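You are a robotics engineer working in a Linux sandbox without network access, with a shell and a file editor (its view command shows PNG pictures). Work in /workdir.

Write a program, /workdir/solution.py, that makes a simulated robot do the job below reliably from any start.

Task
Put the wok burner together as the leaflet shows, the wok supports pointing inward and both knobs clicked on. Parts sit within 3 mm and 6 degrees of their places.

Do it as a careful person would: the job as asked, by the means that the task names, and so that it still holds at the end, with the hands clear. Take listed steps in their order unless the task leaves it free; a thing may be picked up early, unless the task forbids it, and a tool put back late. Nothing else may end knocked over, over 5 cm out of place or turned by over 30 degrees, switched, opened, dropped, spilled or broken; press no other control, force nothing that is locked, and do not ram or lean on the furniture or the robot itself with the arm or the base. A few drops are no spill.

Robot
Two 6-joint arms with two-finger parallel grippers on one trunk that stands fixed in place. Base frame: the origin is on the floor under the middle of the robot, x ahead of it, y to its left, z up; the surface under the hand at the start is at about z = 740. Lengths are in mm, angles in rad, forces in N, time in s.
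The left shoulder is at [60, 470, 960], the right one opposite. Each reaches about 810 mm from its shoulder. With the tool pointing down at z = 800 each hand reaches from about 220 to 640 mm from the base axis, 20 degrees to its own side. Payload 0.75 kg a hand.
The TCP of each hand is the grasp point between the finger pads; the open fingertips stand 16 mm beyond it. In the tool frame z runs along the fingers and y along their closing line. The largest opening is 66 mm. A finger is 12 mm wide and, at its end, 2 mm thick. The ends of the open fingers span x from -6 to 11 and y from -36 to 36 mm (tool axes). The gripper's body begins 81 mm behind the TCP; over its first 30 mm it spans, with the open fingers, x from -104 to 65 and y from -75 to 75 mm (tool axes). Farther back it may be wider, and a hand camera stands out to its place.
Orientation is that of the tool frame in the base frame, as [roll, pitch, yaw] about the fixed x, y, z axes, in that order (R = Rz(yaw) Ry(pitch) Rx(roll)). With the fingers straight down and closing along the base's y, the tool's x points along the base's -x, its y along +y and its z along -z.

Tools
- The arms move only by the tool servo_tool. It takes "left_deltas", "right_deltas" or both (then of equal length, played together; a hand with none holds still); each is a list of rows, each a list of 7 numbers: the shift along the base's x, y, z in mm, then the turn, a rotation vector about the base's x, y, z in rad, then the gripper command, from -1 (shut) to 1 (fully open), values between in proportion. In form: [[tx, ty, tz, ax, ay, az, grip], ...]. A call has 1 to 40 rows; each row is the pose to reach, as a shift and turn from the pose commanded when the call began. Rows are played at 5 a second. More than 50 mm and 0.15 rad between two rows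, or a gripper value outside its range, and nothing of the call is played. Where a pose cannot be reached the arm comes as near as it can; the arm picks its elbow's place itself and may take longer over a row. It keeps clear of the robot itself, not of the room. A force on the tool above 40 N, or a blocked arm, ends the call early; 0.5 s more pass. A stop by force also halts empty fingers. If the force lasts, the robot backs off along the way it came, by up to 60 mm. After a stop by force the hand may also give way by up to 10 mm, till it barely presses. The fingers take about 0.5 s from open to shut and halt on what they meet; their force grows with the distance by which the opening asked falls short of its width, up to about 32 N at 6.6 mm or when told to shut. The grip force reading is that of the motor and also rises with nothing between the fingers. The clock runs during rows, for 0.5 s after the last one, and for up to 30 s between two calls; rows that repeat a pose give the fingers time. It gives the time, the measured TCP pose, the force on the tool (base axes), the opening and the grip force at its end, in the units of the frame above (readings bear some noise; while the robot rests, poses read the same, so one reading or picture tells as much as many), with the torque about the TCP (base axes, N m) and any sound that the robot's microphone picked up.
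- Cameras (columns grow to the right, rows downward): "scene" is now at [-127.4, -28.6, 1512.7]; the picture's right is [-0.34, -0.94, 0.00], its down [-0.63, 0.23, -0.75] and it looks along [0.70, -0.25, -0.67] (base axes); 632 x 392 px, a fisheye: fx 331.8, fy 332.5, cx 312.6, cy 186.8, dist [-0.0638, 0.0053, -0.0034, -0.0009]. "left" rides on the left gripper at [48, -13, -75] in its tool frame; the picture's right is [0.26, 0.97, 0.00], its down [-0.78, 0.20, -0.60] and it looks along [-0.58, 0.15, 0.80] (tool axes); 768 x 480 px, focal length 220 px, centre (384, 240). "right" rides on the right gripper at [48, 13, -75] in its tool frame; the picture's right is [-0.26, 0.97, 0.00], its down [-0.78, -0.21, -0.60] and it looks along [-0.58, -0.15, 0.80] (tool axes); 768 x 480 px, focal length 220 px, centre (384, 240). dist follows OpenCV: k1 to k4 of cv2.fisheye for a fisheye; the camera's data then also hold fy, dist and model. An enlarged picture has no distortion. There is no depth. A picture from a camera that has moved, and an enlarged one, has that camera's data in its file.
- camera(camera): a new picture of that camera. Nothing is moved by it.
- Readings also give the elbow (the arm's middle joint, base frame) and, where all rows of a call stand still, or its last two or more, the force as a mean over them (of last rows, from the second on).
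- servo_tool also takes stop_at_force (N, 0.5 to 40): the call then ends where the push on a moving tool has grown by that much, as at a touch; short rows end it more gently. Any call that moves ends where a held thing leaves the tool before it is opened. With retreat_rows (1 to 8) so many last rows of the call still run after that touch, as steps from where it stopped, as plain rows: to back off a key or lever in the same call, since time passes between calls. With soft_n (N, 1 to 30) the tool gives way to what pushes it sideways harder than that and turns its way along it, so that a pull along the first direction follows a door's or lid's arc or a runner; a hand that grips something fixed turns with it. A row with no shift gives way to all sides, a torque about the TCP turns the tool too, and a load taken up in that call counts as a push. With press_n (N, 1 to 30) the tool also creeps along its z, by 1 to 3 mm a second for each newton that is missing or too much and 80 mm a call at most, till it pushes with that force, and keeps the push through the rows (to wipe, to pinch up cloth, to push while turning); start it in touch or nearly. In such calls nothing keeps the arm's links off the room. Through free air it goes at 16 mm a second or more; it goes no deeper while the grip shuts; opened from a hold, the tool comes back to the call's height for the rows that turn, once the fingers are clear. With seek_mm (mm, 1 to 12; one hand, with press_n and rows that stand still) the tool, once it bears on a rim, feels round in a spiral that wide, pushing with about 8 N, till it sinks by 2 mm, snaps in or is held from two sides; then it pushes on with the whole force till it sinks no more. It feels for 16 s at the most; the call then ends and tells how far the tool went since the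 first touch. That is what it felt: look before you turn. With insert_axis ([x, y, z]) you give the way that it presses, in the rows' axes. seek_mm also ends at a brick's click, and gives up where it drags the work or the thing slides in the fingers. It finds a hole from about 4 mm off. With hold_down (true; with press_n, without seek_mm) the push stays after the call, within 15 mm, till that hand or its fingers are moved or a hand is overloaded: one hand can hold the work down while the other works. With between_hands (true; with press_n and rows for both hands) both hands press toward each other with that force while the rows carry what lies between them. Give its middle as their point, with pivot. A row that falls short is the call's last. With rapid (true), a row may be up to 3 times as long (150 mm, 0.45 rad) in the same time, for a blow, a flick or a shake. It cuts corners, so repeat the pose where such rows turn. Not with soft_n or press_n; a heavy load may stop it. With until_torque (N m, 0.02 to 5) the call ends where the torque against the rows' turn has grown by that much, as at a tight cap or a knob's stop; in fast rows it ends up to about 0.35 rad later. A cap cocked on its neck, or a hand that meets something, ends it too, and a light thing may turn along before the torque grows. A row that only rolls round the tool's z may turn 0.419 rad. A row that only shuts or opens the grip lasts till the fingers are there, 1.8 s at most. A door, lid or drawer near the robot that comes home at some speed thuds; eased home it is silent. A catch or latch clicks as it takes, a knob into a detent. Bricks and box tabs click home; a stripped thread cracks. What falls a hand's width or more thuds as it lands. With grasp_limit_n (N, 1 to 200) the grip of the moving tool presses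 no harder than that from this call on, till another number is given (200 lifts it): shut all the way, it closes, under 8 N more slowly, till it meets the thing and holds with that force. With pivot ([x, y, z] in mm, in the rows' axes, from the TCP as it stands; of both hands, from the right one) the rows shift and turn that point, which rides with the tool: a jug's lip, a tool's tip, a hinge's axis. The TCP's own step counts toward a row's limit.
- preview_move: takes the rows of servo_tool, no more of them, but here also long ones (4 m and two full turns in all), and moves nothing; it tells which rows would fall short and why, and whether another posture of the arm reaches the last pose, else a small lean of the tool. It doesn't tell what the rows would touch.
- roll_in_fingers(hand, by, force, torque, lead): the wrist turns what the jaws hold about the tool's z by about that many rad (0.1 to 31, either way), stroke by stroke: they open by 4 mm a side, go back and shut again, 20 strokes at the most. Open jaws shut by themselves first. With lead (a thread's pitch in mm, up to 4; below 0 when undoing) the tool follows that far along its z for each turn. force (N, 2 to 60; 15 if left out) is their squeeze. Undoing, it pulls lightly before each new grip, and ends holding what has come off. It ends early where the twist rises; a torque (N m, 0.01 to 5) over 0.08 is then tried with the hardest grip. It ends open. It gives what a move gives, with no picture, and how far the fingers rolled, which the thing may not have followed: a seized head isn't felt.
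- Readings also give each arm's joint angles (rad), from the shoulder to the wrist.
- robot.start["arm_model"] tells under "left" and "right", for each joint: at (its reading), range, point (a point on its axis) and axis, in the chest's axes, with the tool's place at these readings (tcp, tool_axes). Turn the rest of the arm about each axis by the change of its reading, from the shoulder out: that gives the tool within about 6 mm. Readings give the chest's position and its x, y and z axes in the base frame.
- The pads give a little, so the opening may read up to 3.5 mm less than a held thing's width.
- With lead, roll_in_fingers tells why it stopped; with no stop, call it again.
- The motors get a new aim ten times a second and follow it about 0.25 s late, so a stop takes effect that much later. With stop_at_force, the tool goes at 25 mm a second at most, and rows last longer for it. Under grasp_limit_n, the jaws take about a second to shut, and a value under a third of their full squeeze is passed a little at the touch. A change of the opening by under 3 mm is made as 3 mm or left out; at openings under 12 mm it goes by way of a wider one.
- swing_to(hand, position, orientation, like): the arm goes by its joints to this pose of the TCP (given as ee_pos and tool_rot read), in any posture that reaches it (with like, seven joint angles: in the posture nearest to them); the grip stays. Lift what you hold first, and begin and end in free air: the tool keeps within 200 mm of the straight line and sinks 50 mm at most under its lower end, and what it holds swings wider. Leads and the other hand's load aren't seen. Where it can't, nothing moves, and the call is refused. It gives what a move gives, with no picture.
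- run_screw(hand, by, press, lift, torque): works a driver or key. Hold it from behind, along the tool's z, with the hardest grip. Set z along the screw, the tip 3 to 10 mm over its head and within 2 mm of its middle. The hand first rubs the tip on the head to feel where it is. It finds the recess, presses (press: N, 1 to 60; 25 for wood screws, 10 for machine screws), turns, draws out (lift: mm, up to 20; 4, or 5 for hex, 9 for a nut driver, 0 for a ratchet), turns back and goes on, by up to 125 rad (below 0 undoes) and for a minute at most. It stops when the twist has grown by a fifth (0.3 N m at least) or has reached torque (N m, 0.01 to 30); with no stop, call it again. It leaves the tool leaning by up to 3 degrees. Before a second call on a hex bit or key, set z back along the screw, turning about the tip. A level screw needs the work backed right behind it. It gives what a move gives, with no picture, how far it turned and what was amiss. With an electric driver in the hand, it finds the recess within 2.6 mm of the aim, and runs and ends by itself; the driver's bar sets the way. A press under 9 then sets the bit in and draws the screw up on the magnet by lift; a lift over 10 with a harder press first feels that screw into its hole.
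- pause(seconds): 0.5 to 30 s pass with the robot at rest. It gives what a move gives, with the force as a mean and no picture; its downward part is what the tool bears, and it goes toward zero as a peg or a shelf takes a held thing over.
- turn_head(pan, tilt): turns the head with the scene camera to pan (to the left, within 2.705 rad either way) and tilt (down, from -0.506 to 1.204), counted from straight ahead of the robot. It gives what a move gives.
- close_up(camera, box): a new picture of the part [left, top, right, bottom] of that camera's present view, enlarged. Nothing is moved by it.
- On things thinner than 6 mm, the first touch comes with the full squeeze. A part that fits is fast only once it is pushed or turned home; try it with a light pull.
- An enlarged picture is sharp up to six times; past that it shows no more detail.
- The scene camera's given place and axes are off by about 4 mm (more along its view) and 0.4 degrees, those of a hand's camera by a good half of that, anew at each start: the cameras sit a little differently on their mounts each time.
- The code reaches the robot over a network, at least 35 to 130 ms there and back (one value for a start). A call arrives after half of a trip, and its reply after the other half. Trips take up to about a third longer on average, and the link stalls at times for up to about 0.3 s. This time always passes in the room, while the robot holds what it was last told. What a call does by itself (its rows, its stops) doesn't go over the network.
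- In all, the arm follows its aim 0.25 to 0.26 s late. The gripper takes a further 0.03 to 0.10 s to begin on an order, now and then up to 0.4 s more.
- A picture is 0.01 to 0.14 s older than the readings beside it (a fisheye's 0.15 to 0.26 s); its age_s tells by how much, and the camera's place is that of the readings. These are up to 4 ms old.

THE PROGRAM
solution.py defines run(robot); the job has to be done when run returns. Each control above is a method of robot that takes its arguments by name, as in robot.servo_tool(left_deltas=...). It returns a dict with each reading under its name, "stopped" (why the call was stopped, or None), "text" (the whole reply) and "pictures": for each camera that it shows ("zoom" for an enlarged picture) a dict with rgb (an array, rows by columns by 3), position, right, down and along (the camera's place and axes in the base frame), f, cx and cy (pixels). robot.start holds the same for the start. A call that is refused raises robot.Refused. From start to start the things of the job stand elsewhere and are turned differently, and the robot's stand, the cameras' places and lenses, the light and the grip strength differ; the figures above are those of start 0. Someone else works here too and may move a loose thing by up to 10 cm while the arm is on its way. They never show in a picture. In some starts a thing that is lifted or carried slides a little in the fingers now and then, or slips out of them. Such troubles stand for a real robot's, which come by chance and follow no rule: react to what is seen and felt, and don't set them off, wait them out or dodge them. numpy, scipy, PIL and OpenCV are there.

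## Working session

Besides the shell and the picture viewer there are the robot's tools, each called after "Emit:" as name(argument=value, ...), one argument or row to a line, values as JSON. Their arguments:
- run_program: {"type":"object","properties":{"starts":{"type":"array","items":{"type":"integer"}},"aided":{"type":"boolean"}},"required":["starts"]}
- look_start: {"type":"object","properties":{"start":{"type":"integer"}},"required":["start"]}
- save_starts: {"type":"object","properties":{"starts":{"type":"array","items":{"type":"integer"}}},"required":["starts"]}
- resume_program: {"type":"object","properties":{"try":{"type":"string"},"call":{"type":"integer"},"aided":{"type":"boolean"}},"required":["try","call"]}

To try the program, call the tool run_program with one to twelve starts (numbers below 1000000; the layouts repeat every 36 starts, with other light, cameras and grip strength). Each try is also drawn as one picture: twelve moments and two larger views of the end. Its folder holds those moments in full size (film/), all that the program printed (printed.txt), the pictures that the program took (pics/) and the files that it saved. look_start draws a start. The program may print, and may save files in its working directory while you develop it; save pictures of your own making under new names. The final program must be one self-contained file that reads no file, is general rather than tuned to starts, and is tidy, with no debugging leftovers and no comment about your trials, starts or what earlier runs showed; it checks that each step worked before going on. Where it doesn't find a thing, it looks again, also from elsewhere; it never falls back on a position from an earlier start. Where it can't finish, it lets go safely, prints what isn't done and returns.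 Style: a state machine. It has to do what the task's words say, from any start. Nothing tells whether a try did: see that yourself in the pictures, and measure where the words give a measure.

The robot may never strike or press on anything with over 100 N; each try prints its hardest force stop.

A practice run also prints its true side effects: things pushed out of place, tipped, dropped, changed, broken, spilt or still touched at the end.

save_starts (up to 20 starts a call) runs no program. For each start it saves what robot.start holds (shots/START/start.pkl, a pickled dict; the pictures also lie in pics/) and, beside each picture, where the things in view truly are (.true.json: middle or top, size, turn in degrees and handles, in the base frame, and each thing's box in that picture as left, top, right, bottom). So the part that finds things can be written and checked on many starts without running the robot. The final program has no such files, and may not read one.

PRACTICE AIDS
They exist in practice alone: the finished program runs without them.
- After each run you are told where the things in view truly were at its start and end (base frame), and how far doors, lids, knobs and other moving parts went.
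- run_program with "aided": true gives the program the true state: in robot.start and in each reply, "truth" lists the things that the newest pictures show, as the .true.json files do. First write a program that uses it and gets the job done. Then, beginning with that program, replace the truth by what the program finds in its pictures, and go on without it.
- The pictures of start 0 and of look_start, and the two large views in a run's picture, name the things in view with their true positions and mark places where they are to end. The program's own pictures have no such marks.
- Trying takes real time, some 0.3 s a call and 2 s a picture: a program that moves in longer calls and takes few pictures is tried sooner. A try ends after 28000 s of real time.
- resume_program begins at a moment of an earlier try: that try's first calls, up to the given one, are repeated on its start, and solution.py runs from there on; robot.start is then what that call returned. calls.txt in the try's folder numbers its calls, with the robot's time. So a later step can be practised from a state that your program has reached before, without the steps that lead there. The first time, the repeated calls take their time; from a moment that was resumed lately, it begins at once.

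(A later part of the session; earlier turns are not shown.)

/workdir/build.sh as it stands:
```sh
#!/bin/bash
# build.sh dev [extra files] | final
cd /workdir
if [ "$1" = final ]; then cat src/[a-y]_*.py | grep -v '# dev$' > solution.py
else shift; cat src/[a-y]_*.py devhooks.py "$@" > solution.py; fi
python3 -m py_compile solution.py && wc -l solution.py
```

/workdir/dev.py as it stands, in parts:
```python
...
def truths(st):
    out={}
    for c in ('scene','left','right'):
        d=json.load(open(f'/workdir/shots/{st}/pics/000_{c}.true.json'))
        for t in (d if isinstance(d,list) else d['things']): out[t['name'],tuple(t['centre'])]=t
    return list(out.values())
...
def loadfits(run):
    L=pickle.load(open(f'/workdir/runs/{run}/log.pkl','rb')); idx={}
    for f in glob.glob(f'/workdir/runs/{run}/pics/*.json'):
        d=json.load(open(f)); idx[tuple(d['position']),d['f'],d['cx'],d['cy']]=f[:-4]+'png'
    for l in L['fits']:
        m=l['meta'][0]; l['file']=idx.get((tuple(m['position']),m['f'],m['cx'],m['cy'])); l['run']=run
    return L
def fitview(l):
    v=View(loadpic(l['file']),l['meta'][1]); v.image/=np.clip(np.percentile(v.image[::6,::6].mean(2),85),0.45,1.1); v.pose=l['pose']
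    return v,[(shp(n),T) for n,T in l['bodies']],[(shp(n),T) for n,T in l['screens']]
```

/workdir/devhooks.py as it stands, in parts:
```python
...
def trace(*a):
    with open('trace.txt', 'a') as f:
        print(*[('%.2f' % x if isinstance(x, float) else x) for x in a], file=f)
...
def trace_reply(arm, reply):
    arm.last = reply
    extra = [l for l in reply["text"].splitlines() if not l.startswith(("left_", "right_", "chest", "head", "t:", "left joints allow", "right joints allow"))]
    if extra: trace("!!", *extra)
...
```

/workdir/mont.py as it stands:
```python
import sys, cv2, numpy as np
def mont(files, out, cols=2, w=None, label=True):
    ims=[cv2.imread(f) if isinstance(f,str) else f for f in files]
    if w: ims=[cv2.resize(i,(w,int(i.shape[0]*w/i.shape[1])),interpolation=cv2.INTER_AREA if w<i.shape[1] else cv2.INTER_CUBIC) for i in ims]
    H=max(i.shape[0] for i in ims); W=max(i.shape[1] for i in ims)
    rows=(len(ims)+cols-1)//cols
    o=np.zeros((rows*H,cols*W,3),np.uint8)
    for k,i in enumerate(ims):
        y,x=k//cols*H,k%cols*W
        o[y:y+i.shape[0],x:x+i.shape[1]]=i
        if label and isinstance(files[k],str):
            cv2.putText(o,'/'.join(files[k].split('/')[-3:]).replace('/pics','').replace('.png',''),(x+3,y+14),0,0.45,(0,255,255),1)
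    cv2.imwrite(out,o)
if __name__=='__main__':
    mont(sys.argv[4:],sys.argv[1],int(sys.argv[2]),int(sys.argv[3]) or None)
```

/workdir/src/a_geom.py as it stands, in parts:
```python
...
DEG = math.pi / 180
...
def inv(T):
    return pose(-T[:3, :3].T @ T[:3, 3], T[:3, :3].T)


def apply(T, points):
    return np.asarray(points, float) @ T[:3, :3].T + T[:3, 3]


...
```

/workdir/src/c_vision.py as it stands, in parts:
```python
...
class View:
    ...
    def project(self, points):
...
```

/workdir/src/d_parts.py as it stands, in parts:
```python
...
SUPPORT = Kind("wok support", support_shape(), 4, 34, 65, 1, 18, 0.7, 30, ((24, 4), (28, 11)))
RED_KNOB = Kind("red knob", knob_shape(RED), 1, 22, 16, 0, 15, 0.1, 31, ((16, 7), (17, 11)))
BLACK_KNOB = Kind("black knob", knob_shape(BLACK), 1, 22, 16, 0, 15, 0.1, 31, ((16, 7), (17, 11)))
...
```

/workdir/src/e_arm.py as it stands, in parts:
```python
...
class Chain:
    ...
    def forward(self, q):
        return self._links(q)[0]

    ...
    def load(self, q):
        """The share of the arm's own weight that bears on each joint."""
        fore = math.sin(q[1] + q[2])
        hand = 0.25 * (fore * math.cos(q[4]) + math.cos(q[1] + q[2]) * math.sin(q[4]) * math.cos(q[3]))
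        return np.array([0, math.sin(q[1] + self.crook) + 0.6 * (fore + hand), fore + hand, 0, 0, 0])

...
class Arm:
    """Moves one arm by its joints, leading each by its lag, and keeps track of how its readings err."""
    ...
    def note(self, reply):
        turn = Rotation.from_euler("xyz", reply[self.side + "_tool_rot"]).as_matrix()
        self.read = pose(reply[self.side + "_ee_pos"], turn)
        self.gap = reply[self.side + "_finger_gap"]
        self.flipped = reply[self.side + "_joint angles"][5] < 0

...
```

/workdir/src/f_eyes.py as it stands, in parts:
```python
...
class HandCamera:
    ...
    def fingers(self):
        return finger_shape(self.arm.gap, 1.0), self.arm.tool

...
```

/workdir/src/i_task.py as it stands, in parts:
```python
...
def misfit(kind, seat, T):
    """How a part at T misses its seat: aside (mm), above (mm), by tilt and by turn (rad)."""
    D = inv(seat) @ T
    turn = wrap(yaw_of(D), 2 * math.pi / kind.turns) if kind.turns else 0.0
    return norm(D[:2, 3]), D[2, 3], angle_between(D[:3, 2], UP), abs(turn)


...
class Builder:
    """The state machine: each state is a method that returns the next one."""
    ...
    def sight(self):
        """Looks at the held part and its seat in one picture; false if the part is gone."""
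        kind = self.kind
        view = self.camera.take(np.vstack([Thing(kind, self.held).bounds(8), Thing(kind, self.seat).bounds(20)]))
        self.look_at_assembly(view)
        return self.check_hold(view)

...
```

Emit:
run_program(
  starts=[4,8],
  aided=true,
)

```text
start 4: the program ran to its end; ended at 192 s after 155 calls; force stops 2, the hardest at 40 N; side effects: burner black knob is still touched; picture: runs/015_start4/film.png
truly, at the start (base frame, mm): enamel drip pan middle [576.0, -464.0, 749.0], turned 2.0 degrees; burner head middle [264.0, 171.0, 767.0], turned 126.0 degrees; small flame cap middle [384.0, -299.0, 752.0], turned 114.0 degrees; small flame cap middle [293.0, -449.0, 752.0], turned -141.0 degrees; small flame cap middle [304.0, -217.0, 752.0], turned 56.0 degrees; small flame cap middle [229.0, 29.0, 752.0], turned 155.0 degrees; small flame cap middle [392.0, -218.0, 752.0], turned -38.0 degrees; small flame cap middle [495.0, -259.0, 752.0], turned 5.0 degrees; large flame cap middle [268.0, -366.0, 752.0], turned -13.0 degrees; wind ring middle [449.0, 198.0, 770.0], turned -92.0 degrees; wok support middle [412.0, -515.0, 757.0], turned 7.0 degrees; wok support middle [388.0, -421.0, 757.0], turned -59.0 degrees; wok support middle [589.0, 354.0, 757.0], turned -72.0 degrees; wok support middle [392.0, 413.0, 757.0], turned -50.0 degrees; red valve knob middle [260.0, 318.0, 751.0], turned 30.0 degrees; black valve knob middle [624.0, 216.0, 751.0], turned -1.0 degrees
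truly, at the end (base frame, mm): enamel drip pan middle [576.0, -464.0, 749.0], turned 2.0 degrees; burner head middle [264.0, 171.0, 767.0], turned 126.0 degrees; small flame cap middle [384.0, -299.0, 752.0], turned 114.0 degrees; small flame cap middle [293.0, -449.0, 752.0], turned -141.0 degrees; small flame cap middle [304.0, -217.0, 752.0], turned 56.0 degrees; small flame cap middle [229.0, 29.0, 752.0], turned 155.0 degrees; small flame cap middle [392.0, -218.0, 752.0], turned -38.0 degrees; small flame cap middle [495.0, -259.0, 752.0], turned 5.0 degrees; large flame cap middle [268.0, -366.0, 752.0], turned -13.0 degrees; wind ring middle [449.0, 198.0, 770.0], turned -92.0 degrees; wok support middle [412.0, -515.0, 757.0], turned 7.0 degrees; wok support middle [388.0, -421.0, 757.0], turned -59.0 degrees; wok support middle [589.0, 354.0, 757.0], turned -72.0 degrees; wok support middle [392.0, 413.0, 757.0], turned -50.0 degrees; red valve knob middle [282.0, -8.0, 783.0], turned -1.0 degrees; black valve knob middle [281.0, -77.0, 782.0], turned -70.0 degrees

start 8: the program ran to its end; ended at 81 s after 56 calls; force stops 1, the hardest at 43 N; side effects: burner red knob is still touched; picture: runs/015_start8/film.png
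truly, at the start (base frame, mm): enamel drip pan middle [529.0, -209.0, 749.0], turned -96.0 degrees; burner head middle [379.0, 257.0, 767.0], turned -179.0 degrees; small flame cap middle [280.0, -1.0, 752.0], turned -118.0 degrees; small flame cap middle [401.0, -245.0, 752.0], turned 106.0 degrees; small flame cap middle [352.0, -216.0, 752.0], turned -139.0 degrees; small flame cap middle [339.0, -146.0, 752.0], turned -152.0 degrees; small flame cap middle [377.0, -446.0, 752.0], turned 77.0 degrees; large flame cap middle [482.0, -389.0, 752.0], turned 179.0 degrees; wind ring middle [574.0, 335.0, 770.0], turned 178.0 degrees; wok support middle [362.0, -310.0, 757.0], turned -153.0 degrees; wok support middle [603.0, -340.0, 757.0], turned -23.0 degrees; wok support middle [398.0, 452.0, 757.0], turned -141.0 degrees; wok support middle [652.0, 490.0, 757.0], turned -26.0 degrees; red valve knob middle [339.0, 367.0, 751.0], turned 84.0 degrees; black valve knob middle [425.0, 369.0, 751.0], turned -114.0 degrees; burner frame middle [440.0, 5.0, 785.0], turned -90.0 degrees
truly, at the end (base frame, mm): enamel drip pan middle [529.0, -209.0, 749.0], turned -96.0 degrees; burner head middle [379.0, 257.0, 767.0], turned -179.0 degrees; small flame cap middle [280.0, -1.0, 752.0], turned -118.0 degrees; small flame cap middle [401.0, -245.0, 752.0], turned 106.0 degrees; small flame cap middle [352.0, -216.0, 752.0], turned -139.0 degrees; small flame cap middle [339.0, -146.0, 752.0], turned -152.0 degrees; small flame cap middle [377.0, -446.0, 752.0], turned 77.0 degrees; small flame cap middle [659.0, -472.0, 752.0], turned -54.0 degrees; large flame cap middle [482.0, -389.0, 752.0], turned 179.0 degrees; wind ring middle [574.0, 335.0, 770.0], turned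 178.0 degrees; wok support middle [362.0, -310.0, 757.0], turned -153.0 degrees; wok support middle [603.0, -340.0, 757.0], turned -23.0 degrees; wok support middle [652.0, 490.0, 757.0], turned -26.0 degrees; red valve knob middle [333.0, 39.0, 874.0], turned 43.0 degrees; burner frame middle [440.0, 5.0, 785.0], turned -90.0 degrees
```

```bash
cd /workdir; for r in 015_start4 015_start8; do echo "### $r"; grep -v -E "assembly|look|hold" runs/$r/trace.txt | cut -c1-230 | awk '/^line up/{l=$0; next} {if(l){print l; l=""}; print}' | head -70; done
```

```text
### 015_start4
calibrate left 0.88 [ 20.8 -21.3  17.6 -79.7 -16.2  16.2] [0.6 1.2 0.1] #1
calibrate left 0.91 [ 20.8 -22.2  17.2 -80.  -17.5  14.7] [0.6 1.2 0.1] #2
calibrate right 0.90 [ -7.4   3.7  -9.7   6.9  20.  -36.9] [ 0.9 -0.2  0.9] #3
calibrate right 0.86 [ -8.1   5.1 -12.2   6.7  22.9 -36.1] [ 0.9 -0.2  0.9] #4
== red knob left [260. 318.] seat 0 spot None lean 5.00 cost 0.45
at grasp [ 1.  -0.5 -1.4]
carry cost 0.00
line up [-0.   0.8 18.4] tilt 0.15 turn 0.00
lower 8 [ 0.7 -2.8 15.7]
lower 8 [ 0.7 -2.5 12.4]
lower 5.37 [ 0.7 -2.5 12.4]
lower 5.37 [ 0.7 -2.5 12.3]
lowered [-1.6  2.6 13.3] tilt 22.60
line up [ 0.2 -0.4 18.3] tilt 0.22 turn 0.00
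lower 8 [ 1.  -2.4 17.5]
lower 8 [ 1.3 -3.9 17.3]
lowered [ 0.8 -2.7 16.6] tilt 0.74
line up [ 1.5 -0.6 20.4] tilt 0.26 turn 0.00
lower 8 [ 2.  -2.1 17.3]
lower 8 [ 3.2 -5.8 17.2]
lowered [ 2.8 -5.1 16.6] tilt 0.14
line up [ 0.4 -0.1 19.7] tilt 0.33 turn 0.00
lower 8 [ 1.5 -2.1 16.3]
lower 8 [ 1.  -1.3 15.1]
lowered [-0.3  1.2 15.4] tilt 7.84
line up [ 0.1 -0.8 19.3] tilt 0.59 turn 0.00
lower 8 [ 0.7 -3.4 15.6]
lower 8 [ 1.  -3.7 15.5]
lowered [ 0.5 -1.6 14.9] tilt 7.13
line up [-0.9 -0.8 19. ] tilt 0.40 turn 0.00
lower 8 [ 0.7 -1.5 14.3]
lower 7.29 [ 1.2 -2.8 13.8]
lowered [-0.1  0.1 13.5] tilt 8.79
line up [-0.5 -1.4 21.1] tilt 0.53 turn 0.00
lower 8 [-0.1 -0.1 15.8]
lower 8 [-0.  -0.5 15.7]
lowered [ 0.3  0.5 15.1] tilt 0.19
line up [ 0.9  0.7 18.5] tilt 0.56 turn 0.00
lower 8 [ 1.8 -2.4 15.6]
lower 8 [ 1.9 -2.7 15.4]
lowered [ 0.8 -0.1 15.4] tilt 8.26
placed 0.81 [-0.6  0.3  3.1] [-0.5  0.3  0. ] #36
== black knob left [624. 216.] seat 0 spot None lean 20.00 cost 0.13
  searched 0.00 0.00
== black knob left [682. 204.] seat 0 spot None lean 35.00 cost 1.28
at grasp [0.2 0.1 0. ]
carry cost 0.31
line up [ 0.7  1.3 20.4] tilt 0.43 turn 0.00
lower 8 [ 1.5  0.3 15.7]
lower 8 [ 1.6  0.4 15.7]
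lowered [ 1.1  0.8 15.3] tilt 0.67
line up [-0.6 -1.  19.4] tilt 0.18 turn 0.00
lower 8 [ 0.9 -0.8 15.4]
lower 8 [ 1.1 -0.7 15.4]
lowered [ 0.5 -0.2 14.9] tilt 0.60
line up [-0.2  1.3 18.7] tilt 0.24 turn 0.00
lower 8 [ 0.4  0.  15.3]
lower 8 [ 0.6 -0.  15.3]
lowered [ 0.2  0.5 14.7] tilt 0.19
line up [-1.6  0.3 18.3] tilt 0.27 turn 0.00
lower 8 [0.1 0.1 8.2]
lower 1.17 [0.5 0.4 3.5]
lower -3 [1.5 0.2 3.5]
lower -3 [2.1 0.2 3.5]
lowered [1.3 0.1 2.6] tilt 0.48
push [ 1.4 -0.5  2.8] [-4.5, 10.7, 21.6]
!! heard: snap
push [ 1.1 -0.4  2. ] [-5.6, 11.0, 27.1]
push [ 1.  -0.2  1.4] [-8.7, 11.6, 36.4]
!! stops so far: 1, the hardest at 40 N stopped in row 4 (left hand): the force on the tool passed its limit at 40 N (the readings are from after the stop); the commanded pose is now the measured one
### 015_start8
calibrate left 0.88 [ -6.7  -9.2  11.   -6.9 -33.3  -6. ] [-2.9 -0.5  0. ] #1
calibrate left 0.86 [ -7.3  -8.2  12.3  -7.8 -32.3  -7.1] [-2.9 -0.5  0. ] #2
calibrate right 0.83 [ -8.8   5.1 -17.4   8.3  34.1  30.8] [ 2.4 -1.2  1. ] #3
calibrate right 0.80 [ -9.5   4.1 -18.5  10.6  40.3  32.3] [ 2.4 -1.2  1. ] #4
== red knob left [339. 367.] seat 0 spot None lean 5.00 cost 0.29
at grasp [ 0.5  0.  -1.3]
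carry cost 0.00
line up [-0.9 -1.2 18.8] tilt 0.31 turn 0.00
lower 8 [-1.4 -1.1 15.5]
lower 8 [-1.5 -1.4 15.1]
lowered [-1.6 -1.2 14.5] tilt 0.54
line up [ 0.4 -0.8 20.4] tilt 0.43 turn 0.00
lower 8 [-0.4 -0.6  9. ]
lower 1.98 [-0.5 -0.6  4.5]
lower -3 [-0.4 -1.   4. ]
lower -3 [-0.4 -0.9  3.8]
lowered [-1.  -0.4  3.6] tilt 0.45
push [-0.6 -1.   1.8] [0.5, 0.9, 20.5]
!! heard: snap
push [-0.5 -0.9  0.7] [-4.1, 9.7, 27.8]
push [-0.3 -1.1  0.1] [-7.1, 15.3, 33.0]
push [ 0.1 -0.2 -8.7] [0.2, 3.0, 36.6]
!! stops so far: 1, the hardest at 43 N stopped in row 4 (left hand): the force on the tool passed its limit at 43 N (the readings are from after the stop); the commanded pose is now the measured one
BLOCKED press stopped in row 4 (left hand): the force on the tool passed its limit at 43 N (the readings are from after the stop); the commanded pose is now the measured one
!! heard: pop stops so far: 1, the hardest at 43 N
carry cost 0.00
!! stops so far: 1, the hardest at 43 N
line up [ -1.8 -10.   51.5] tilt 23.11 turn 0.00
!! stops so far: 1, the hardest at 43 N
line up [-2.9 -4.7 32.5] tilt 13.77 turn 0.00
!! left hand out of reach, approached as far as the arm can: row 4 (row 4: joint 2 at its end (1 is at the shoulder); short by 6.0 mm and 0.052 rad) stops so far: 1, the hardest at 43 N
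BLOCKED line_up out of reach
!! stops so far: 1, the hardest at 43 N
BLOCKED back_off fell short
```

```bash
cd /workdir; tail -n +72 runs/015_start4/trace.txt | grep -E "^!!|BLOCK|placed" | cut -c1-150 | tail -12 | sort | uniq -c | sort -rn | head -8
sed -i 's/31, ((16, 7), (17, 11)))/31, ((12, 7.5), (16, 11)))/' src/d_parts.py
cat > exp3.py <<'E'
STEPS = (RED_KNOB, BLACK_KNOB)
def lower(self):
    arm = self.arm
    r = self.robot.servo_tool(**{arm.side + "_deltas": [[0, 0, 0, 0, 0, 0, -1]] * 3}, press_n=18, seek_mm=3, insert_axis=[0, 0, -1])
    arm.note(r); trace_reply(arm, r); trace("t", r["t"], "force", r[arm.side + "_force"], (inv(self.seat) @ self.held)[:3, 3])
    self.sight(); trace("sought", (inv(self.seat) @ self.held)[:3, 3], "tilt", misfit(self.kind, self.seat, self.held)[2] / DEG)
    arm.command = arm.joints; arm.way = np.zeros(6)
    arm.fingers(40); trace("opened", (inv(self.seat) @ self.held)[:3, 3], arm.last[arm.side + "_force"])
    return self.release
Builder.lower = lower
E
./build.sh dev truthscene.py exp3.py
```

```text
      1 placed 0.81 [-0.6  0.3  3.1] [-0.5  0.3  0. ] #36
      1 BLOCKED press stopped in row 4 (left hand): the force on the tool passed its limit at 40 N (the readings are from after the stop); the commanded pose 
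      1 BLOCKED back_off stopped in row 7 (left hand): the force on the tool passed its limit at 40 N (the readings are from after the stop); the commanded po
      1 !! stops so far: 2, the hardest at 40 N stopped in row 7 (left hand): the force on the tool passed its limit at 40 N (the readings are from after the 
      1 !! stops so far: 1, the hardest at 40 N stopped in row 4 (left hand): the force on the tool passed its limit at 40 N (the readings are from after the 
      1 !! heard: snap
1606 solution.py
```

Emit:
run_program(
  starts=[4,8,3],
  aided=true,
)

```text
start 4: the program ran to its end; ended at 137 s after 78 calls; force stops 0; side effects: none; picture: runs/016_start4/film.png
truly, at the start (base frame, mm): enamel drip pan middle [576.0, -464.0, 749.0], turned 2.0 degrees; burner head middle [264.0, 171.0, 767.0], turned 126.0 degrees; small flame cap middle [384.0, -299.0, 752.0], turned 114.0 degrees; small flame cap middle [293.0, -449.0, 752.0], turned -141.0 degrees; small flame cap middle [304.0, -217.0, 752.0], turned 56.0 degrees; small flame cap middle [229.0, 29.0, 752.0], turned 155.0 degrees; small flame cap middle [392.0, -218.0, 752.0], turned -38.0 degrees; small flame cap middle [495.0, -259.0, 752.0], turned 5.0 degrees; large flame cap middle [268.0, -366.0, 752.0], turned -13.0 degrees; wind ring middle [449.0, 198.0, 770.0], turned -92.0 degrees; wok support middle [412.0, -515.0, 757.0], turned 7.0 degrees; wok support middle [388.0, -421.0, 757.0], turned -59.0 degrees; wok support middle [589.0, 354.0, 757.0], turned -72.0 degrees; wok support middle [392.0, 413.0, 757.0], turned -50.0 degrees; red valve knob middle [260.0, 318.0, 751.0], turned 30.0 degrees; black valve knob middle [624.0, 216.0, 751.0], turned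 -1.0 degrees
truly, at the end (base frame, mm): enamel drip pan middle [576.0, -464.0, 749.0], turned 2.0 degrees; burner head middle [264.0, 171.0, 767.0], turned 126.0 degrees; small flame cap middle [384.0, -299.0, 752.0], turned 114.0 degrees; small flame cap middle [293.0, -449.0, 752.0], turned -141.0 degrees; small flame cap middle [304.0, -217.0, 752.0], turned 56.0 degrees; small flame cap middle [229.0, 29.0, 752.0], turned 155.0 degrees; small flame cap middle [392.0, -218.0, 752.0], turned -38.0 degrees; small flame cap middle [495.0, -259.0, 752.0], turned 5.0 degrees; large flame cap middle [268.0, -366.0, 752.0], turned -13.0 degrees; wind ring middle [449.0, 198.0, 770.0], turned -92.0 degrees; wok support middle [412.0, -515.0, 757.0], turned 7.0 degrees; wok support middle [388.0, -421.0, 757.0], turned -59.0 degrees; wok support middle [589.0, 354.0, 757.0], turned -72.0 degrees; wok support middle [392.0, 413.0, 757.0], turned -50.0 degrees; red valve knob middle [282.0, -9.0, 783.0], turned -1.0 degrees; black valve knob middle [282.0, -76.0, 783.0], turned -17.0 degrees

start 8: the program ran to its end; ended at 146 s after 79 calls; force stops 0; side effects: none; picture: runs/016_start8/film.png
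truly, at the start (base frame, mm): enamel drip pan middle [529.0, -209.0, 749.0], turned -96.0 degrees; burner head middle [379.0, 257.0, 767.0], turned -179.0 degrees; small flame cap middle [280.0, -1.0, 752.0], turned -118.0 degrees; small flame cap middle [401.0, -245.0, 752.0], turned 106.0 degrees; small flame cap middle [352.0, -216.0, 752.0], turned -139.0 degrees; small flame cap middle [339.0, -146.0, 752.0], turned -152.0 degrees; small flame cap middle [377.0, -446.0, 752.0], turned 77.0 degrees; large flame cap middle [482.0, -389.0, 752.0], turned 179.0 degrees; wind ring middle [574.0, 335.0, 770.0], turned 178.0 degrees; wok support middle [362.0, -310.0, 757.0], turned -153.0 degrees; wok support middle [603.0, -340.0, 757.0], turned -23.0 degrees; wok support middle [398.0, 452.0, 757.0], turned -141.0 degrees; wok support middle [652.0, 490.0, 757.0], turned -26.0 degrees; red valve knob middle [339.0, 367.0, 751.0], turned 84.0 degrees; black valve knob middle [425.0, 369.0, 751.0], turned -114.0 degrees; burner frame middle [440.0, 5.0, 785.0], turned -90.0 degrees
truly, at the end (base frame, mm): enamel drip pan middle [529.0, -209.0, 749.0], turned -96.0 degrees; burner head middle [379.0, 257.0, 767.0], turned -179.0 degrees; small flame cap middle [280.0, -1.0, 752.0], turned -118.0 degrees; small flame cap middle [401.0, -245.0, 752.0], turned 106.0 degrees; small flame cap middle [352.0, -216.0, 752.0], turned -139.0 degrees; small flame cap middle [339.0, -146.0, 752.0], turned -152.0 degrees; small flame cap middle [377.0, -446.0, 752.0], turned 77.0 degrees; small flame cap middle [659.0, -472.0, 752.0], turned -54.0 degrees; large flame cap middle [482.0, -389.0, 752.0], turned 179.0 degrees; wind ring middle [574.0, 335.0, 770.0], turned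 178.0 degrees; wok support middle [362.0, -310.0, 757.0], turned -153.0 degrees; wok support middle [603.0, -340.0, 757.0], turned -23.0 degrees; wok support middle [398.0, 452.0, 757.0], turned -141.0 degrees; wok support middle [652.0, 490.0, 757.0], turned -26.0 degrees; red valve knob middle [332.0, 39.0, 782.0], turned 176.0 degrees; black valve knob middle [354.0, -22.0, 779.0], turned -86.0 degrees

start 3: the program ran to its end; ended at 167 s after 93 calls; force stops 0; side effects: none; picture: runs/016_start3/film.png
truly, at the start (base frame, mm): enamel drip pan middle [619.0, -253.0, 749.0], turned -83.0 degrees; burner head middle [412.0, 225.0, 767.0], turned -101.0 degrees; small flame cap middle [465.0, -354.0, 752.0], turned -138.0 degrees; small flame cap middle [488.0, -523.0, 752.0], turned 156.0 degrees; small flame cap middle [436.0, -254.0, 752.0], turned -112.0 degrees; small flame cap middle [365.0, -191.0, 752.0], turned -2.0 degrees; small flame cap middle [392.0, -374.0, 752.0], turned 18.0 degrees; small flame cap middle [317.0, -49.0, 752.0], turned -55.0 degrees; large flame cap middle [416.0, -488.0, 752.0], turned 150.0 degrees; wind ring middle [593.0, 213.0, 770.0], turned -102.0 degrees; wok support middle [551.0, -435.0, 757.0], turned -94.0 degrees; wok support middle [665.0, -409.0, 757.0], turned 20.0 degrees; wok support middle [395.0, 380.0, 757.0], turned -133.0 degrees; wok support middle [488.0, 381.0, 757.0], turned 107.0 degrees; red valve knob middle [388.0, 102.0, 751.0], turned -8.0 degrees; black valve knob middle [647.0, 406.0, 751.0], turned -121.0 degrees
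truly, at the end (base frame, mm): enamel drip pan middle [619.0, -253.0, 749.0], turned -83.0 degrees; burner head middle [412.0, 225.0, 767.0], turned -101.0 degrees; small flame cap middle [465.0, -354.0, 752.0], turned -138.0 degrees; small flame cap middle [488.0, -523.0, 752.0], turned 156.0 degrees; small flame cap middle [436.0, -254.0, 752.0], turned -112.0 degrees; small flame cap middle [365.0, -191.0, 752.0], turned -2.0 degrees; small flame cap middle [392.0, -374.0, 752.0], turned 18.0 degrees; small flame cap middle [317.0, -49.0, 752.0], turned -55.0 degrees; large flame cap middle [416.0, -488.0, 752.0], turned 150.0 degrees; wind ring middle [593.0, 213.0, 770.0], turned -102.0 degrees; wok support middle [551.0, -435.0, 757.0], turned -94.0 degrees; wok support middle [665.0, -409.0, 757.0], turned 20.0 degrees; wok support middle [395.0, 380.0, 757.0], turned -133.0 degrees; wok support middle [488.0, 381.0, 757.0], turned 107.0 degrees; red valve knob middle [382.0, -11.0, 783.0], turned -10.0 degrees; black valve knob middle [647.0, 406.0, 751.0], turned -121.0 degrees
not done: 1 x black knob
```

```bash
cd /workdir; for r in runs/016*; do echo "### $r"; grep -v -E "assembly|look|hold|calibrate|at grasp|carry" $r/trace.txt | cut -c1-420 | awk '/^line up/{l=$0; next} {if(l){print l; l=""}; print}' | head -30; done
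```

```text
### runs/016_start3
== red knob left [388. 102.] seat 0 spot None lean 10.00 cost 0.00
line up [-0.6 -0.1 18.3] tilt 0.30 turn 0.00
!! the left tool went since the first touch: [-0.7, 1.0, -13.9] stopped in row 3 (left hand): it sank and bears again, or is held from two sides; the commanded pose is now the measured one
t 54.10 force [-0.9, 0.5, 3.3] [-1.4  0.   3.6]
sought [-1.7  0.8  4.5] tilt 0.19
opened [-2.3  0.2  5.1] [0.4, -0.2, 1.2]
  searched 0.49 0.49
placed 0.69 [-1.1  0.8  5.2] [ 0.6  0.2 -0. ] #12
== black knob left [647. 406.] seat 0 spot None lean 25.00 cost 1.20
  searched 0.44 0.45
  searched 0.46 0.47
DROP OUT gap 0.00
== black knob left [643.1 407.4] seat 0 spot None lean 25.00 cost 1.21
  searched 0.43 0.43
DROP OUT gap 0.00
== black knob left [642.9 407.1] seat 0 spot None lean 25.00 cost 1.21
  searched 0.41 0.42
DROP OUT gap 0.00
== black knob left [642.8 407. ] seat 0 spot None lean 25.00 cost 1.21
  searched 0.49 0.50
DROP OUT gap 0.00
### runs/016_start4
== red knob left [260. 318.] seat 0 spot None lean 5.00 cost 0.50
line up [-0.   0.2 18.9] tilt 0.81 turn 0.00
!! the left tool went since the first touch: [-0.6, -0.1, -12.6] stopped in row 3 (left hand): it sank and bears again, or is held from two sides; the commanded pose is now the measured one
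t 55.00 force [4.3, -9.8, 4.5] [-0.5 -0.4  4.2]
sought [-0.9  0.5  4.3] tilt 1.05
opened [-0.5 -0.8  4.3] [3.9, -10.1, 0.6]
  searched 0.43 0.57
placed 0.70 [-0.2  0.4  4.3] [-0.3 -0.2 -0. ] #12
== black knob left [624. 216.] seat 0 spot None lean 20.00 cost 0.93
  searched 0.00 0.00
== black knob left [640. 155.] seat 0 spot None lean 30.00 cost 1.47
line up [ 0.1  0.1 21.1] tilt 0.43 turn 0.00
!! the left tool went since the first touch: [-1.3, 4.2, -0.7]
t 126.80 force [5.4, -0.8, 14.2] [-3.4  1.2  2.5]
sought [-2.4  1.6  2.7] tilt 2.13
opened [ -9.9  -0.3 -11.4] [3.2, -2.5, 4.5]
placed 0.48 [-0.5  0.3  2.6] [-0.6 -0.7 -0. ] #25
### runs/016_start8
== red knob left [339. 367.] seat 0 spot None lean 5.00 cost 0.29
line up [ 0.4  0.3 18.1] tilt 0.30 turn 0.00
!! the left tool went since the first touch: [-0.1, -0.6, -7.8] heard: snap stopped in row 3 (left hand): it sank and bears again, or is held from two sides; the commanded pose is now the measured one
t 72.20 force [2.1, -1.6, 1.9] [0.2 2.5 5.2]
sought [0.3 1.1 4.2] tilt 2.49
opened [0.8 1.8 4.1] [-1.0, 1.0, -2.9]
placed 0.79 [-0.2  1.1  4.4] [0.8 0.2 0. ] #14
== black knob left [425. 369.] seat 0 spot None lean 5.00 cost 0.14
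  searched 0.42 0.45
line up [ 2.5  0.7 19.9] tilt 0.20 turn 0.00
!! the left tool went since the first touch: [6.6, -2.2, -5.7]
t 135.60 force [-2.6, 12.7, 11.3] [15.8  1.9  6.4]
sought [16.4  0.2 11.8] tilt 12.59
opened [  4.3 -12.2  -0.7] [-9.5, 10.1, 4.3]
  searched 0.48 0.48
placed 0.00 [-0.1 -0.1 -0. ] [ 0. -0. -0.] #26
```

```bash
cd /workdir; grep -E "look|at grasp" runs/016_start3/trace.txt | cut -c1-200 | sed -n 4,9p; ls runs/016_start3/v | tr '\n' ' '; python3 mont.py v/a.png 2 768 runs/016_start3/v/013* runs/016_start3/v/014* runs/016_start8/v/014* runs/016_start4/v/025* 
```

```text
look 0.44 [-3.9  1.4  0. ] [ 5.8 -6.  52.7] [ 20.5   8.4  -6.5 -55.5  19.6  46.8] #13
look 0.46 [-0.  0. -0.] [ 2.5 -4.3 30.9] [ 20.1   8.3  -7.3 -55.3  19.1  47. ] #14
at grasp [-8.9 -0.1 -9.8]
look 0.43 [-0.2 -0.3  0. ] [ 0.5 -3.6 59. ] [ 20.1   9.1  -7.  -55.   19.   47.1] #15
look 0.52 [-0.  0. -0.] [ 3.8 -4.3 33.2] [ 19.5   8.6  -7.2 -55.   18.7  47.2] #16
at grasp [-7.9  0.3 -9. ]
001_calibrate.jpg 002_calibrate.jpg 003_calibrate.jpg 004_calibrate.jpg 005_look.jpg 006_look.jpg 007_hold.jpg 008_wide.jpg 009_hold.jpg 010_hold.jpg 011_hold.jpg 012_placed.jpg 013_look.jpg 014_look.jpg 015_look.jpg 016_look.jpg 017_look.jpg 018_look.jpg 019_look.jpg 020_look.jpg 
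```

View /workdir/v/a.png

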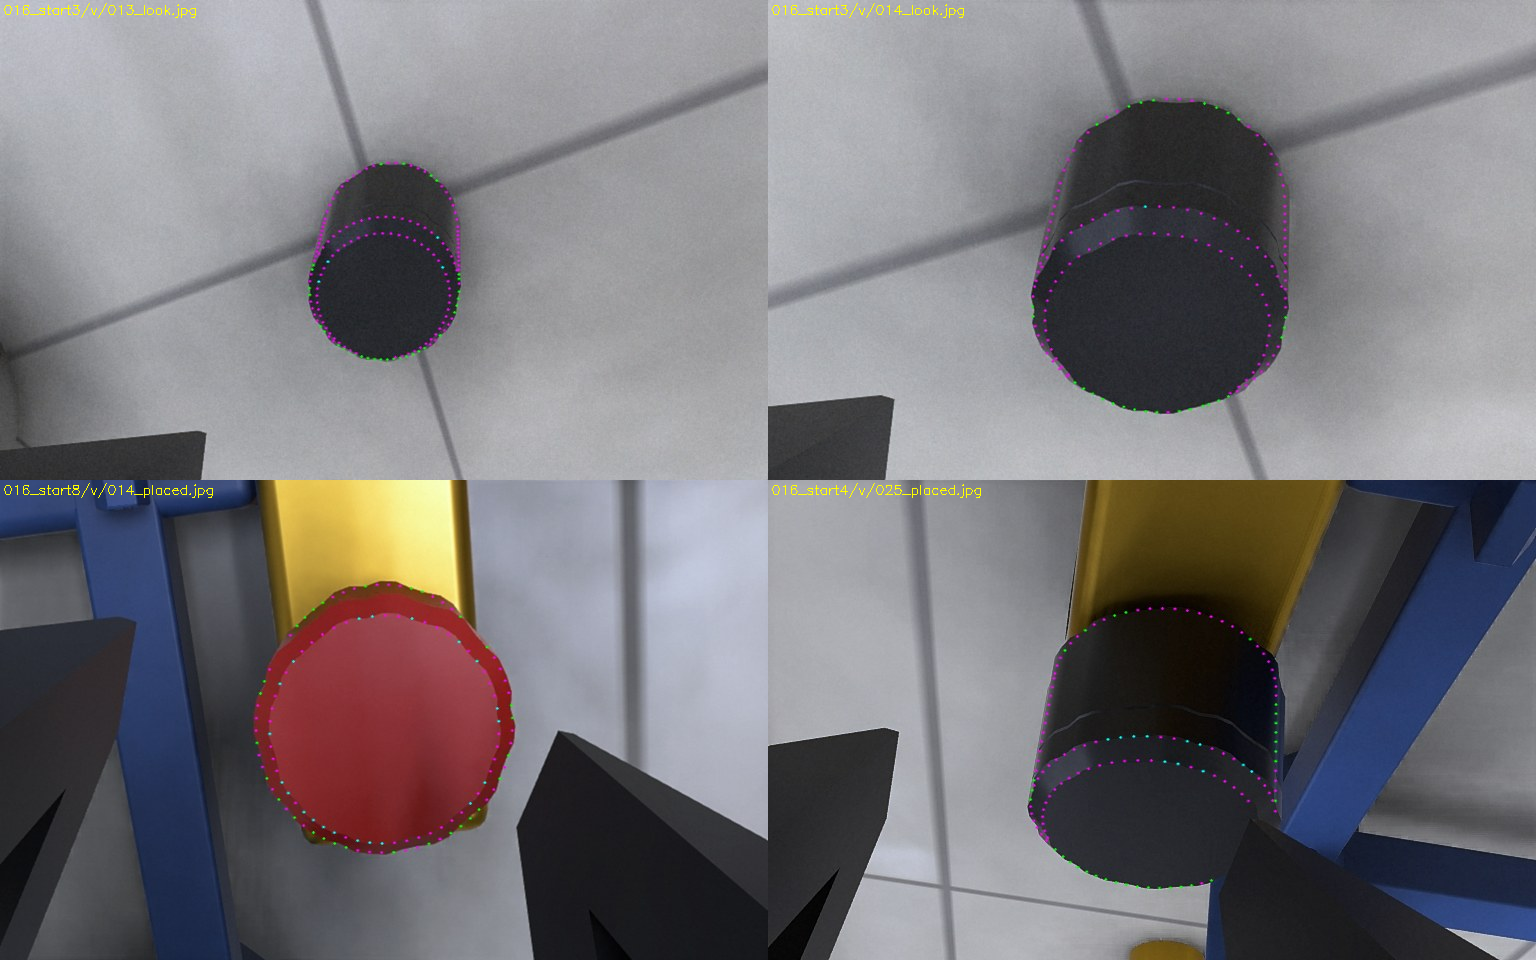

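```bash
cd /workdir; grep -E "hold" runs/016_start3/trace.txt runs/016_start8/trace.txt | cut -c1-120 | head -8; cat > t8.py <<'E'
from dev import *
L=pickle.load(open('runs/016_start3/log.pkl','rb'))
class R: pass
r=R(); r.start=pickle.load(open('shots/3/start.pkl','rb')); a=Arm(r,'left')
k=[i for i,m in enumerate(L['moves']) if 'approach' in m['by']]
for i in k[4:11]:
    m=L['moves'][i]; print(m['by'],m['rows'],'aim',a.chain.forward(m['aim'])[:3,3],'end',a.chain.forward(m['end'])[:3,3],((m['aim']-m['end'])*1e3).round(),m['trim'].round(3)*1e3)
E
python3 t8.py; sed -n 52,64p runs/016_start3/calls.txt | cut -c1-150; ls runs/016_start3/film
```

```text
runs/016_start3/trace.txt:  hold 0.67 gap 31.10 [-0.1 -0.1 -0.1] [ 0.3  0.2 -0. ] #7
runs/016_start3/trace.txt:  hold 0.69 gap 31.10 [-0.   0.2 -0.1] [0.4 0.2 0. ] #9
runs/016_start3/trace.txt:  hold 0.66 gap 31.10 [-0.1  0.   0.1] [-0.   0.1 -0. ] #10
runs/016_start3/trace.txt:  hold 0.59 gap 31.10 [-0.2  0.3  0.9] [ 1.1  0.8 -0. ] #11
runs/016_start8/trace.txt:  hold 0.50 gap 30.80 [-1.5 -2.3  4.1] [-22.3   5.4   0.1] #7
runs/016_start8/trace.txt:  hold 0.65 gap 30.80 [ 2.2  3.9 -0.9] [19.9 -7.8 -0.7] #9
runs/016_start8/trace.txt:  hold 0.63 gap 30.80 [-0.3  0.   1.4] [-5.3  0.6  0.4] #10
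runs/016_start8/trace.txt:  hold 0.64 gap 30.80 [ 0. -0. -0.] [-0.1  0.  -0. ] #11
['follow', 'glide', 'approach'] 7 aim [641.65 404.13 785.86] end [643.3 399.9 799.8] [  1.  28. -11.  29.   2. -14.] [0. 0. 0. 0. 0. 0.]
['follow', 'glide', 'approach'] 6 aim [641.3  404.27 770.57] end [644.3 399.9 785.3] [  2.  27.  -5.  26.  -3. -21.] [0. 0. 0. 0. 0. 0.]
['nudge', 'approach', 'run'] 9 aim [641.31 404.34 768.58] end [647.4 400.4 785.9] [  2.  29.  -4.  29.  10. -19.] [0. 0. 0. 0. 0. 0.]
['nudge', 'approach', 'run'] 10 aim [641.3  404.23 768.58] end [644.  401.7 781.2] [ 0. 24. -6. 20. -0. -6.] [ 1.  4. -1.  4.  3. -4.]
['nudge', 'approach', 'run'] 7 aim [641.21 404.03 768.56] end [644.3 401.9 781.1] [ 0. 23. -5. 18.  1. -7.] [ 1.  7. -3.  7.  3. -5.]
['follow', 'travel', 'approach'] 16 aim [641.36 404.92 813.44] end [641.2 400.9 828.5] [  2.  33. -15.  23.  -1. -11.] [0. 0. 0. 0. 0. 0.]
['follow', 'glide', 'approach'] 7 aim [641.28 403.96 786.08] end [644.2 399.8 802.3] [  1.  33. -16.  36.  13. -26.] [0. 0. 0. 0. 0. 0.]
52 86.8 s servo_tool
53 90.5 s servo_tool
54 90.6 s camera
55 94.7 s servo_tool
56 94.8 s close_up
57 97.0 s servo_tool
58 97.1 s close_up
59 99.1 s servo_tool
60 101.5 s servo_tool
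61 103.9 s servo_tool
62 106.2 s servo_tool
63 107.8 s servo_tool
64 110.1 s servo_tool
00_0s.png
01_12s.png
02_28s.png
03_47s.png
04_65s.png
05_79s.png
06_91s.png
07_104s.png
08_116s.png
09_138s.png
10_151s.png
11_167s.png
```

```bash
cd /workdir; python3 - <<'E'
from dev import *
for st in (0,4,8):
    for t in truths(st):
        if 'knob' in t['name'] or 'large' in t['name']: print(t)
E
grep -h "hold" runs/012_start4/trace.txt | awk '{print $4}' | uniq -c | head -20 | tr '\n' ';'
cat > t8.py <<'E'
from dev import *
import scipy.optimize
ims=[]
for run,n in (('016_start3',6),('016_start8',6),('016_start4',6),('016_start3',14),('016_start8',14),('016_start4',25)):
    l=[l for l in loadfits(run)['fits'] if l['n']==n][-1]; v,b,s=fitview(l)
    p=v.project(apply(b[0][1],(0,0,11))).astype(int); x,y=np.clip(p[0]-190,0,768-380),np.clip(p[1]-190,0,100)
    ims.append(np.clip(v.image[y:y+380,x:x+380,::-1]**0.5*230,0,255).astype(np.uint8))
cv2.imwrite('v/a.png',np.vstack([np.hstack(ims[:3]),np.hstack(ims[3:])]))
E
python3 t8.py
```

```text
{'name': 'large flame cap', 'centre': [302.0, -364.0, 752.0], 'size': [34.0, 34.0, 25.0], 'yaw': -17.0, 'tilt': 0, 'foot_top_z': [740.0, 765.0], 'box': [217, 151, 248, 177]}
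{'name': 'red valve knob', 'centre': [358.0, 268.0, 751.0], 'size': [32.0, 32.0, 22.0], 'yaw': -78.0, 'tilt': 0, 'foot_top_z': [740.0, 762.0], 'box': [671, 33, 721, 69]}
{'name': 'black valve knob', 'centre': [302.0, 342.0, 751.0], 'size': [32.0, 32.0, 22.0], 'yaw': -91.0, 'tilt': 0, 'foot_top_z': [740.0, 762.0]}
{'name': 'large flame cap', 'centre': [268.0, -366.0, 752.0], 'size': [34.0, 34.0, 25.0], 'yaw': -13.0, 'tilt': 0, 'foot_top_z': [740.0, 765.0], 'box': [237, 108, 267, 134]}
{'name': 'red valve knob', 'centre': [260.0, 318.0, 751.0], 'size': [32.0, 32.0, 22.0], 'yaw': 30.0, 'tilt': 0, 'foot_top_z': [740.0, 762.0]}
{'name': 'black valve knob', 'centre': [624.0, 216.0, 751.0], 'size': [32.0, 32.0, 22.0], 'yaw': -1.0, 'tilt': 0, 'foot_top_z': [740.0, 762.0]}
{'name': 'large flame cap', 'centre': [482.0, -389.0, 752.0], 'size': [34.0, 34.0, 25.0], 'yaw': 179.0, 'tilt': 0, 'foot_top_z': [740.0, 765.0]}
{'name': 'red valve knob', 'centre': [339.0, 367.0, 751.0], 'size': [32.0, 32.0, 22.0], 'yaw': 84.0, 'tilt': 0, 'foot_top_z': [740.0, 762.0]}
{'name': 'black valve knob', 'centre': [425.0, 369.0, 751.0], 'size': [32.0, 32.0, 22.0], 'yaw': -114.0, 'tilt': 0, 'foot_top_z': [740.0, 762.0], 'box': [754, 77, 768, 90]}
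      4 2.20;      4 15.40;      4 30.50;
```

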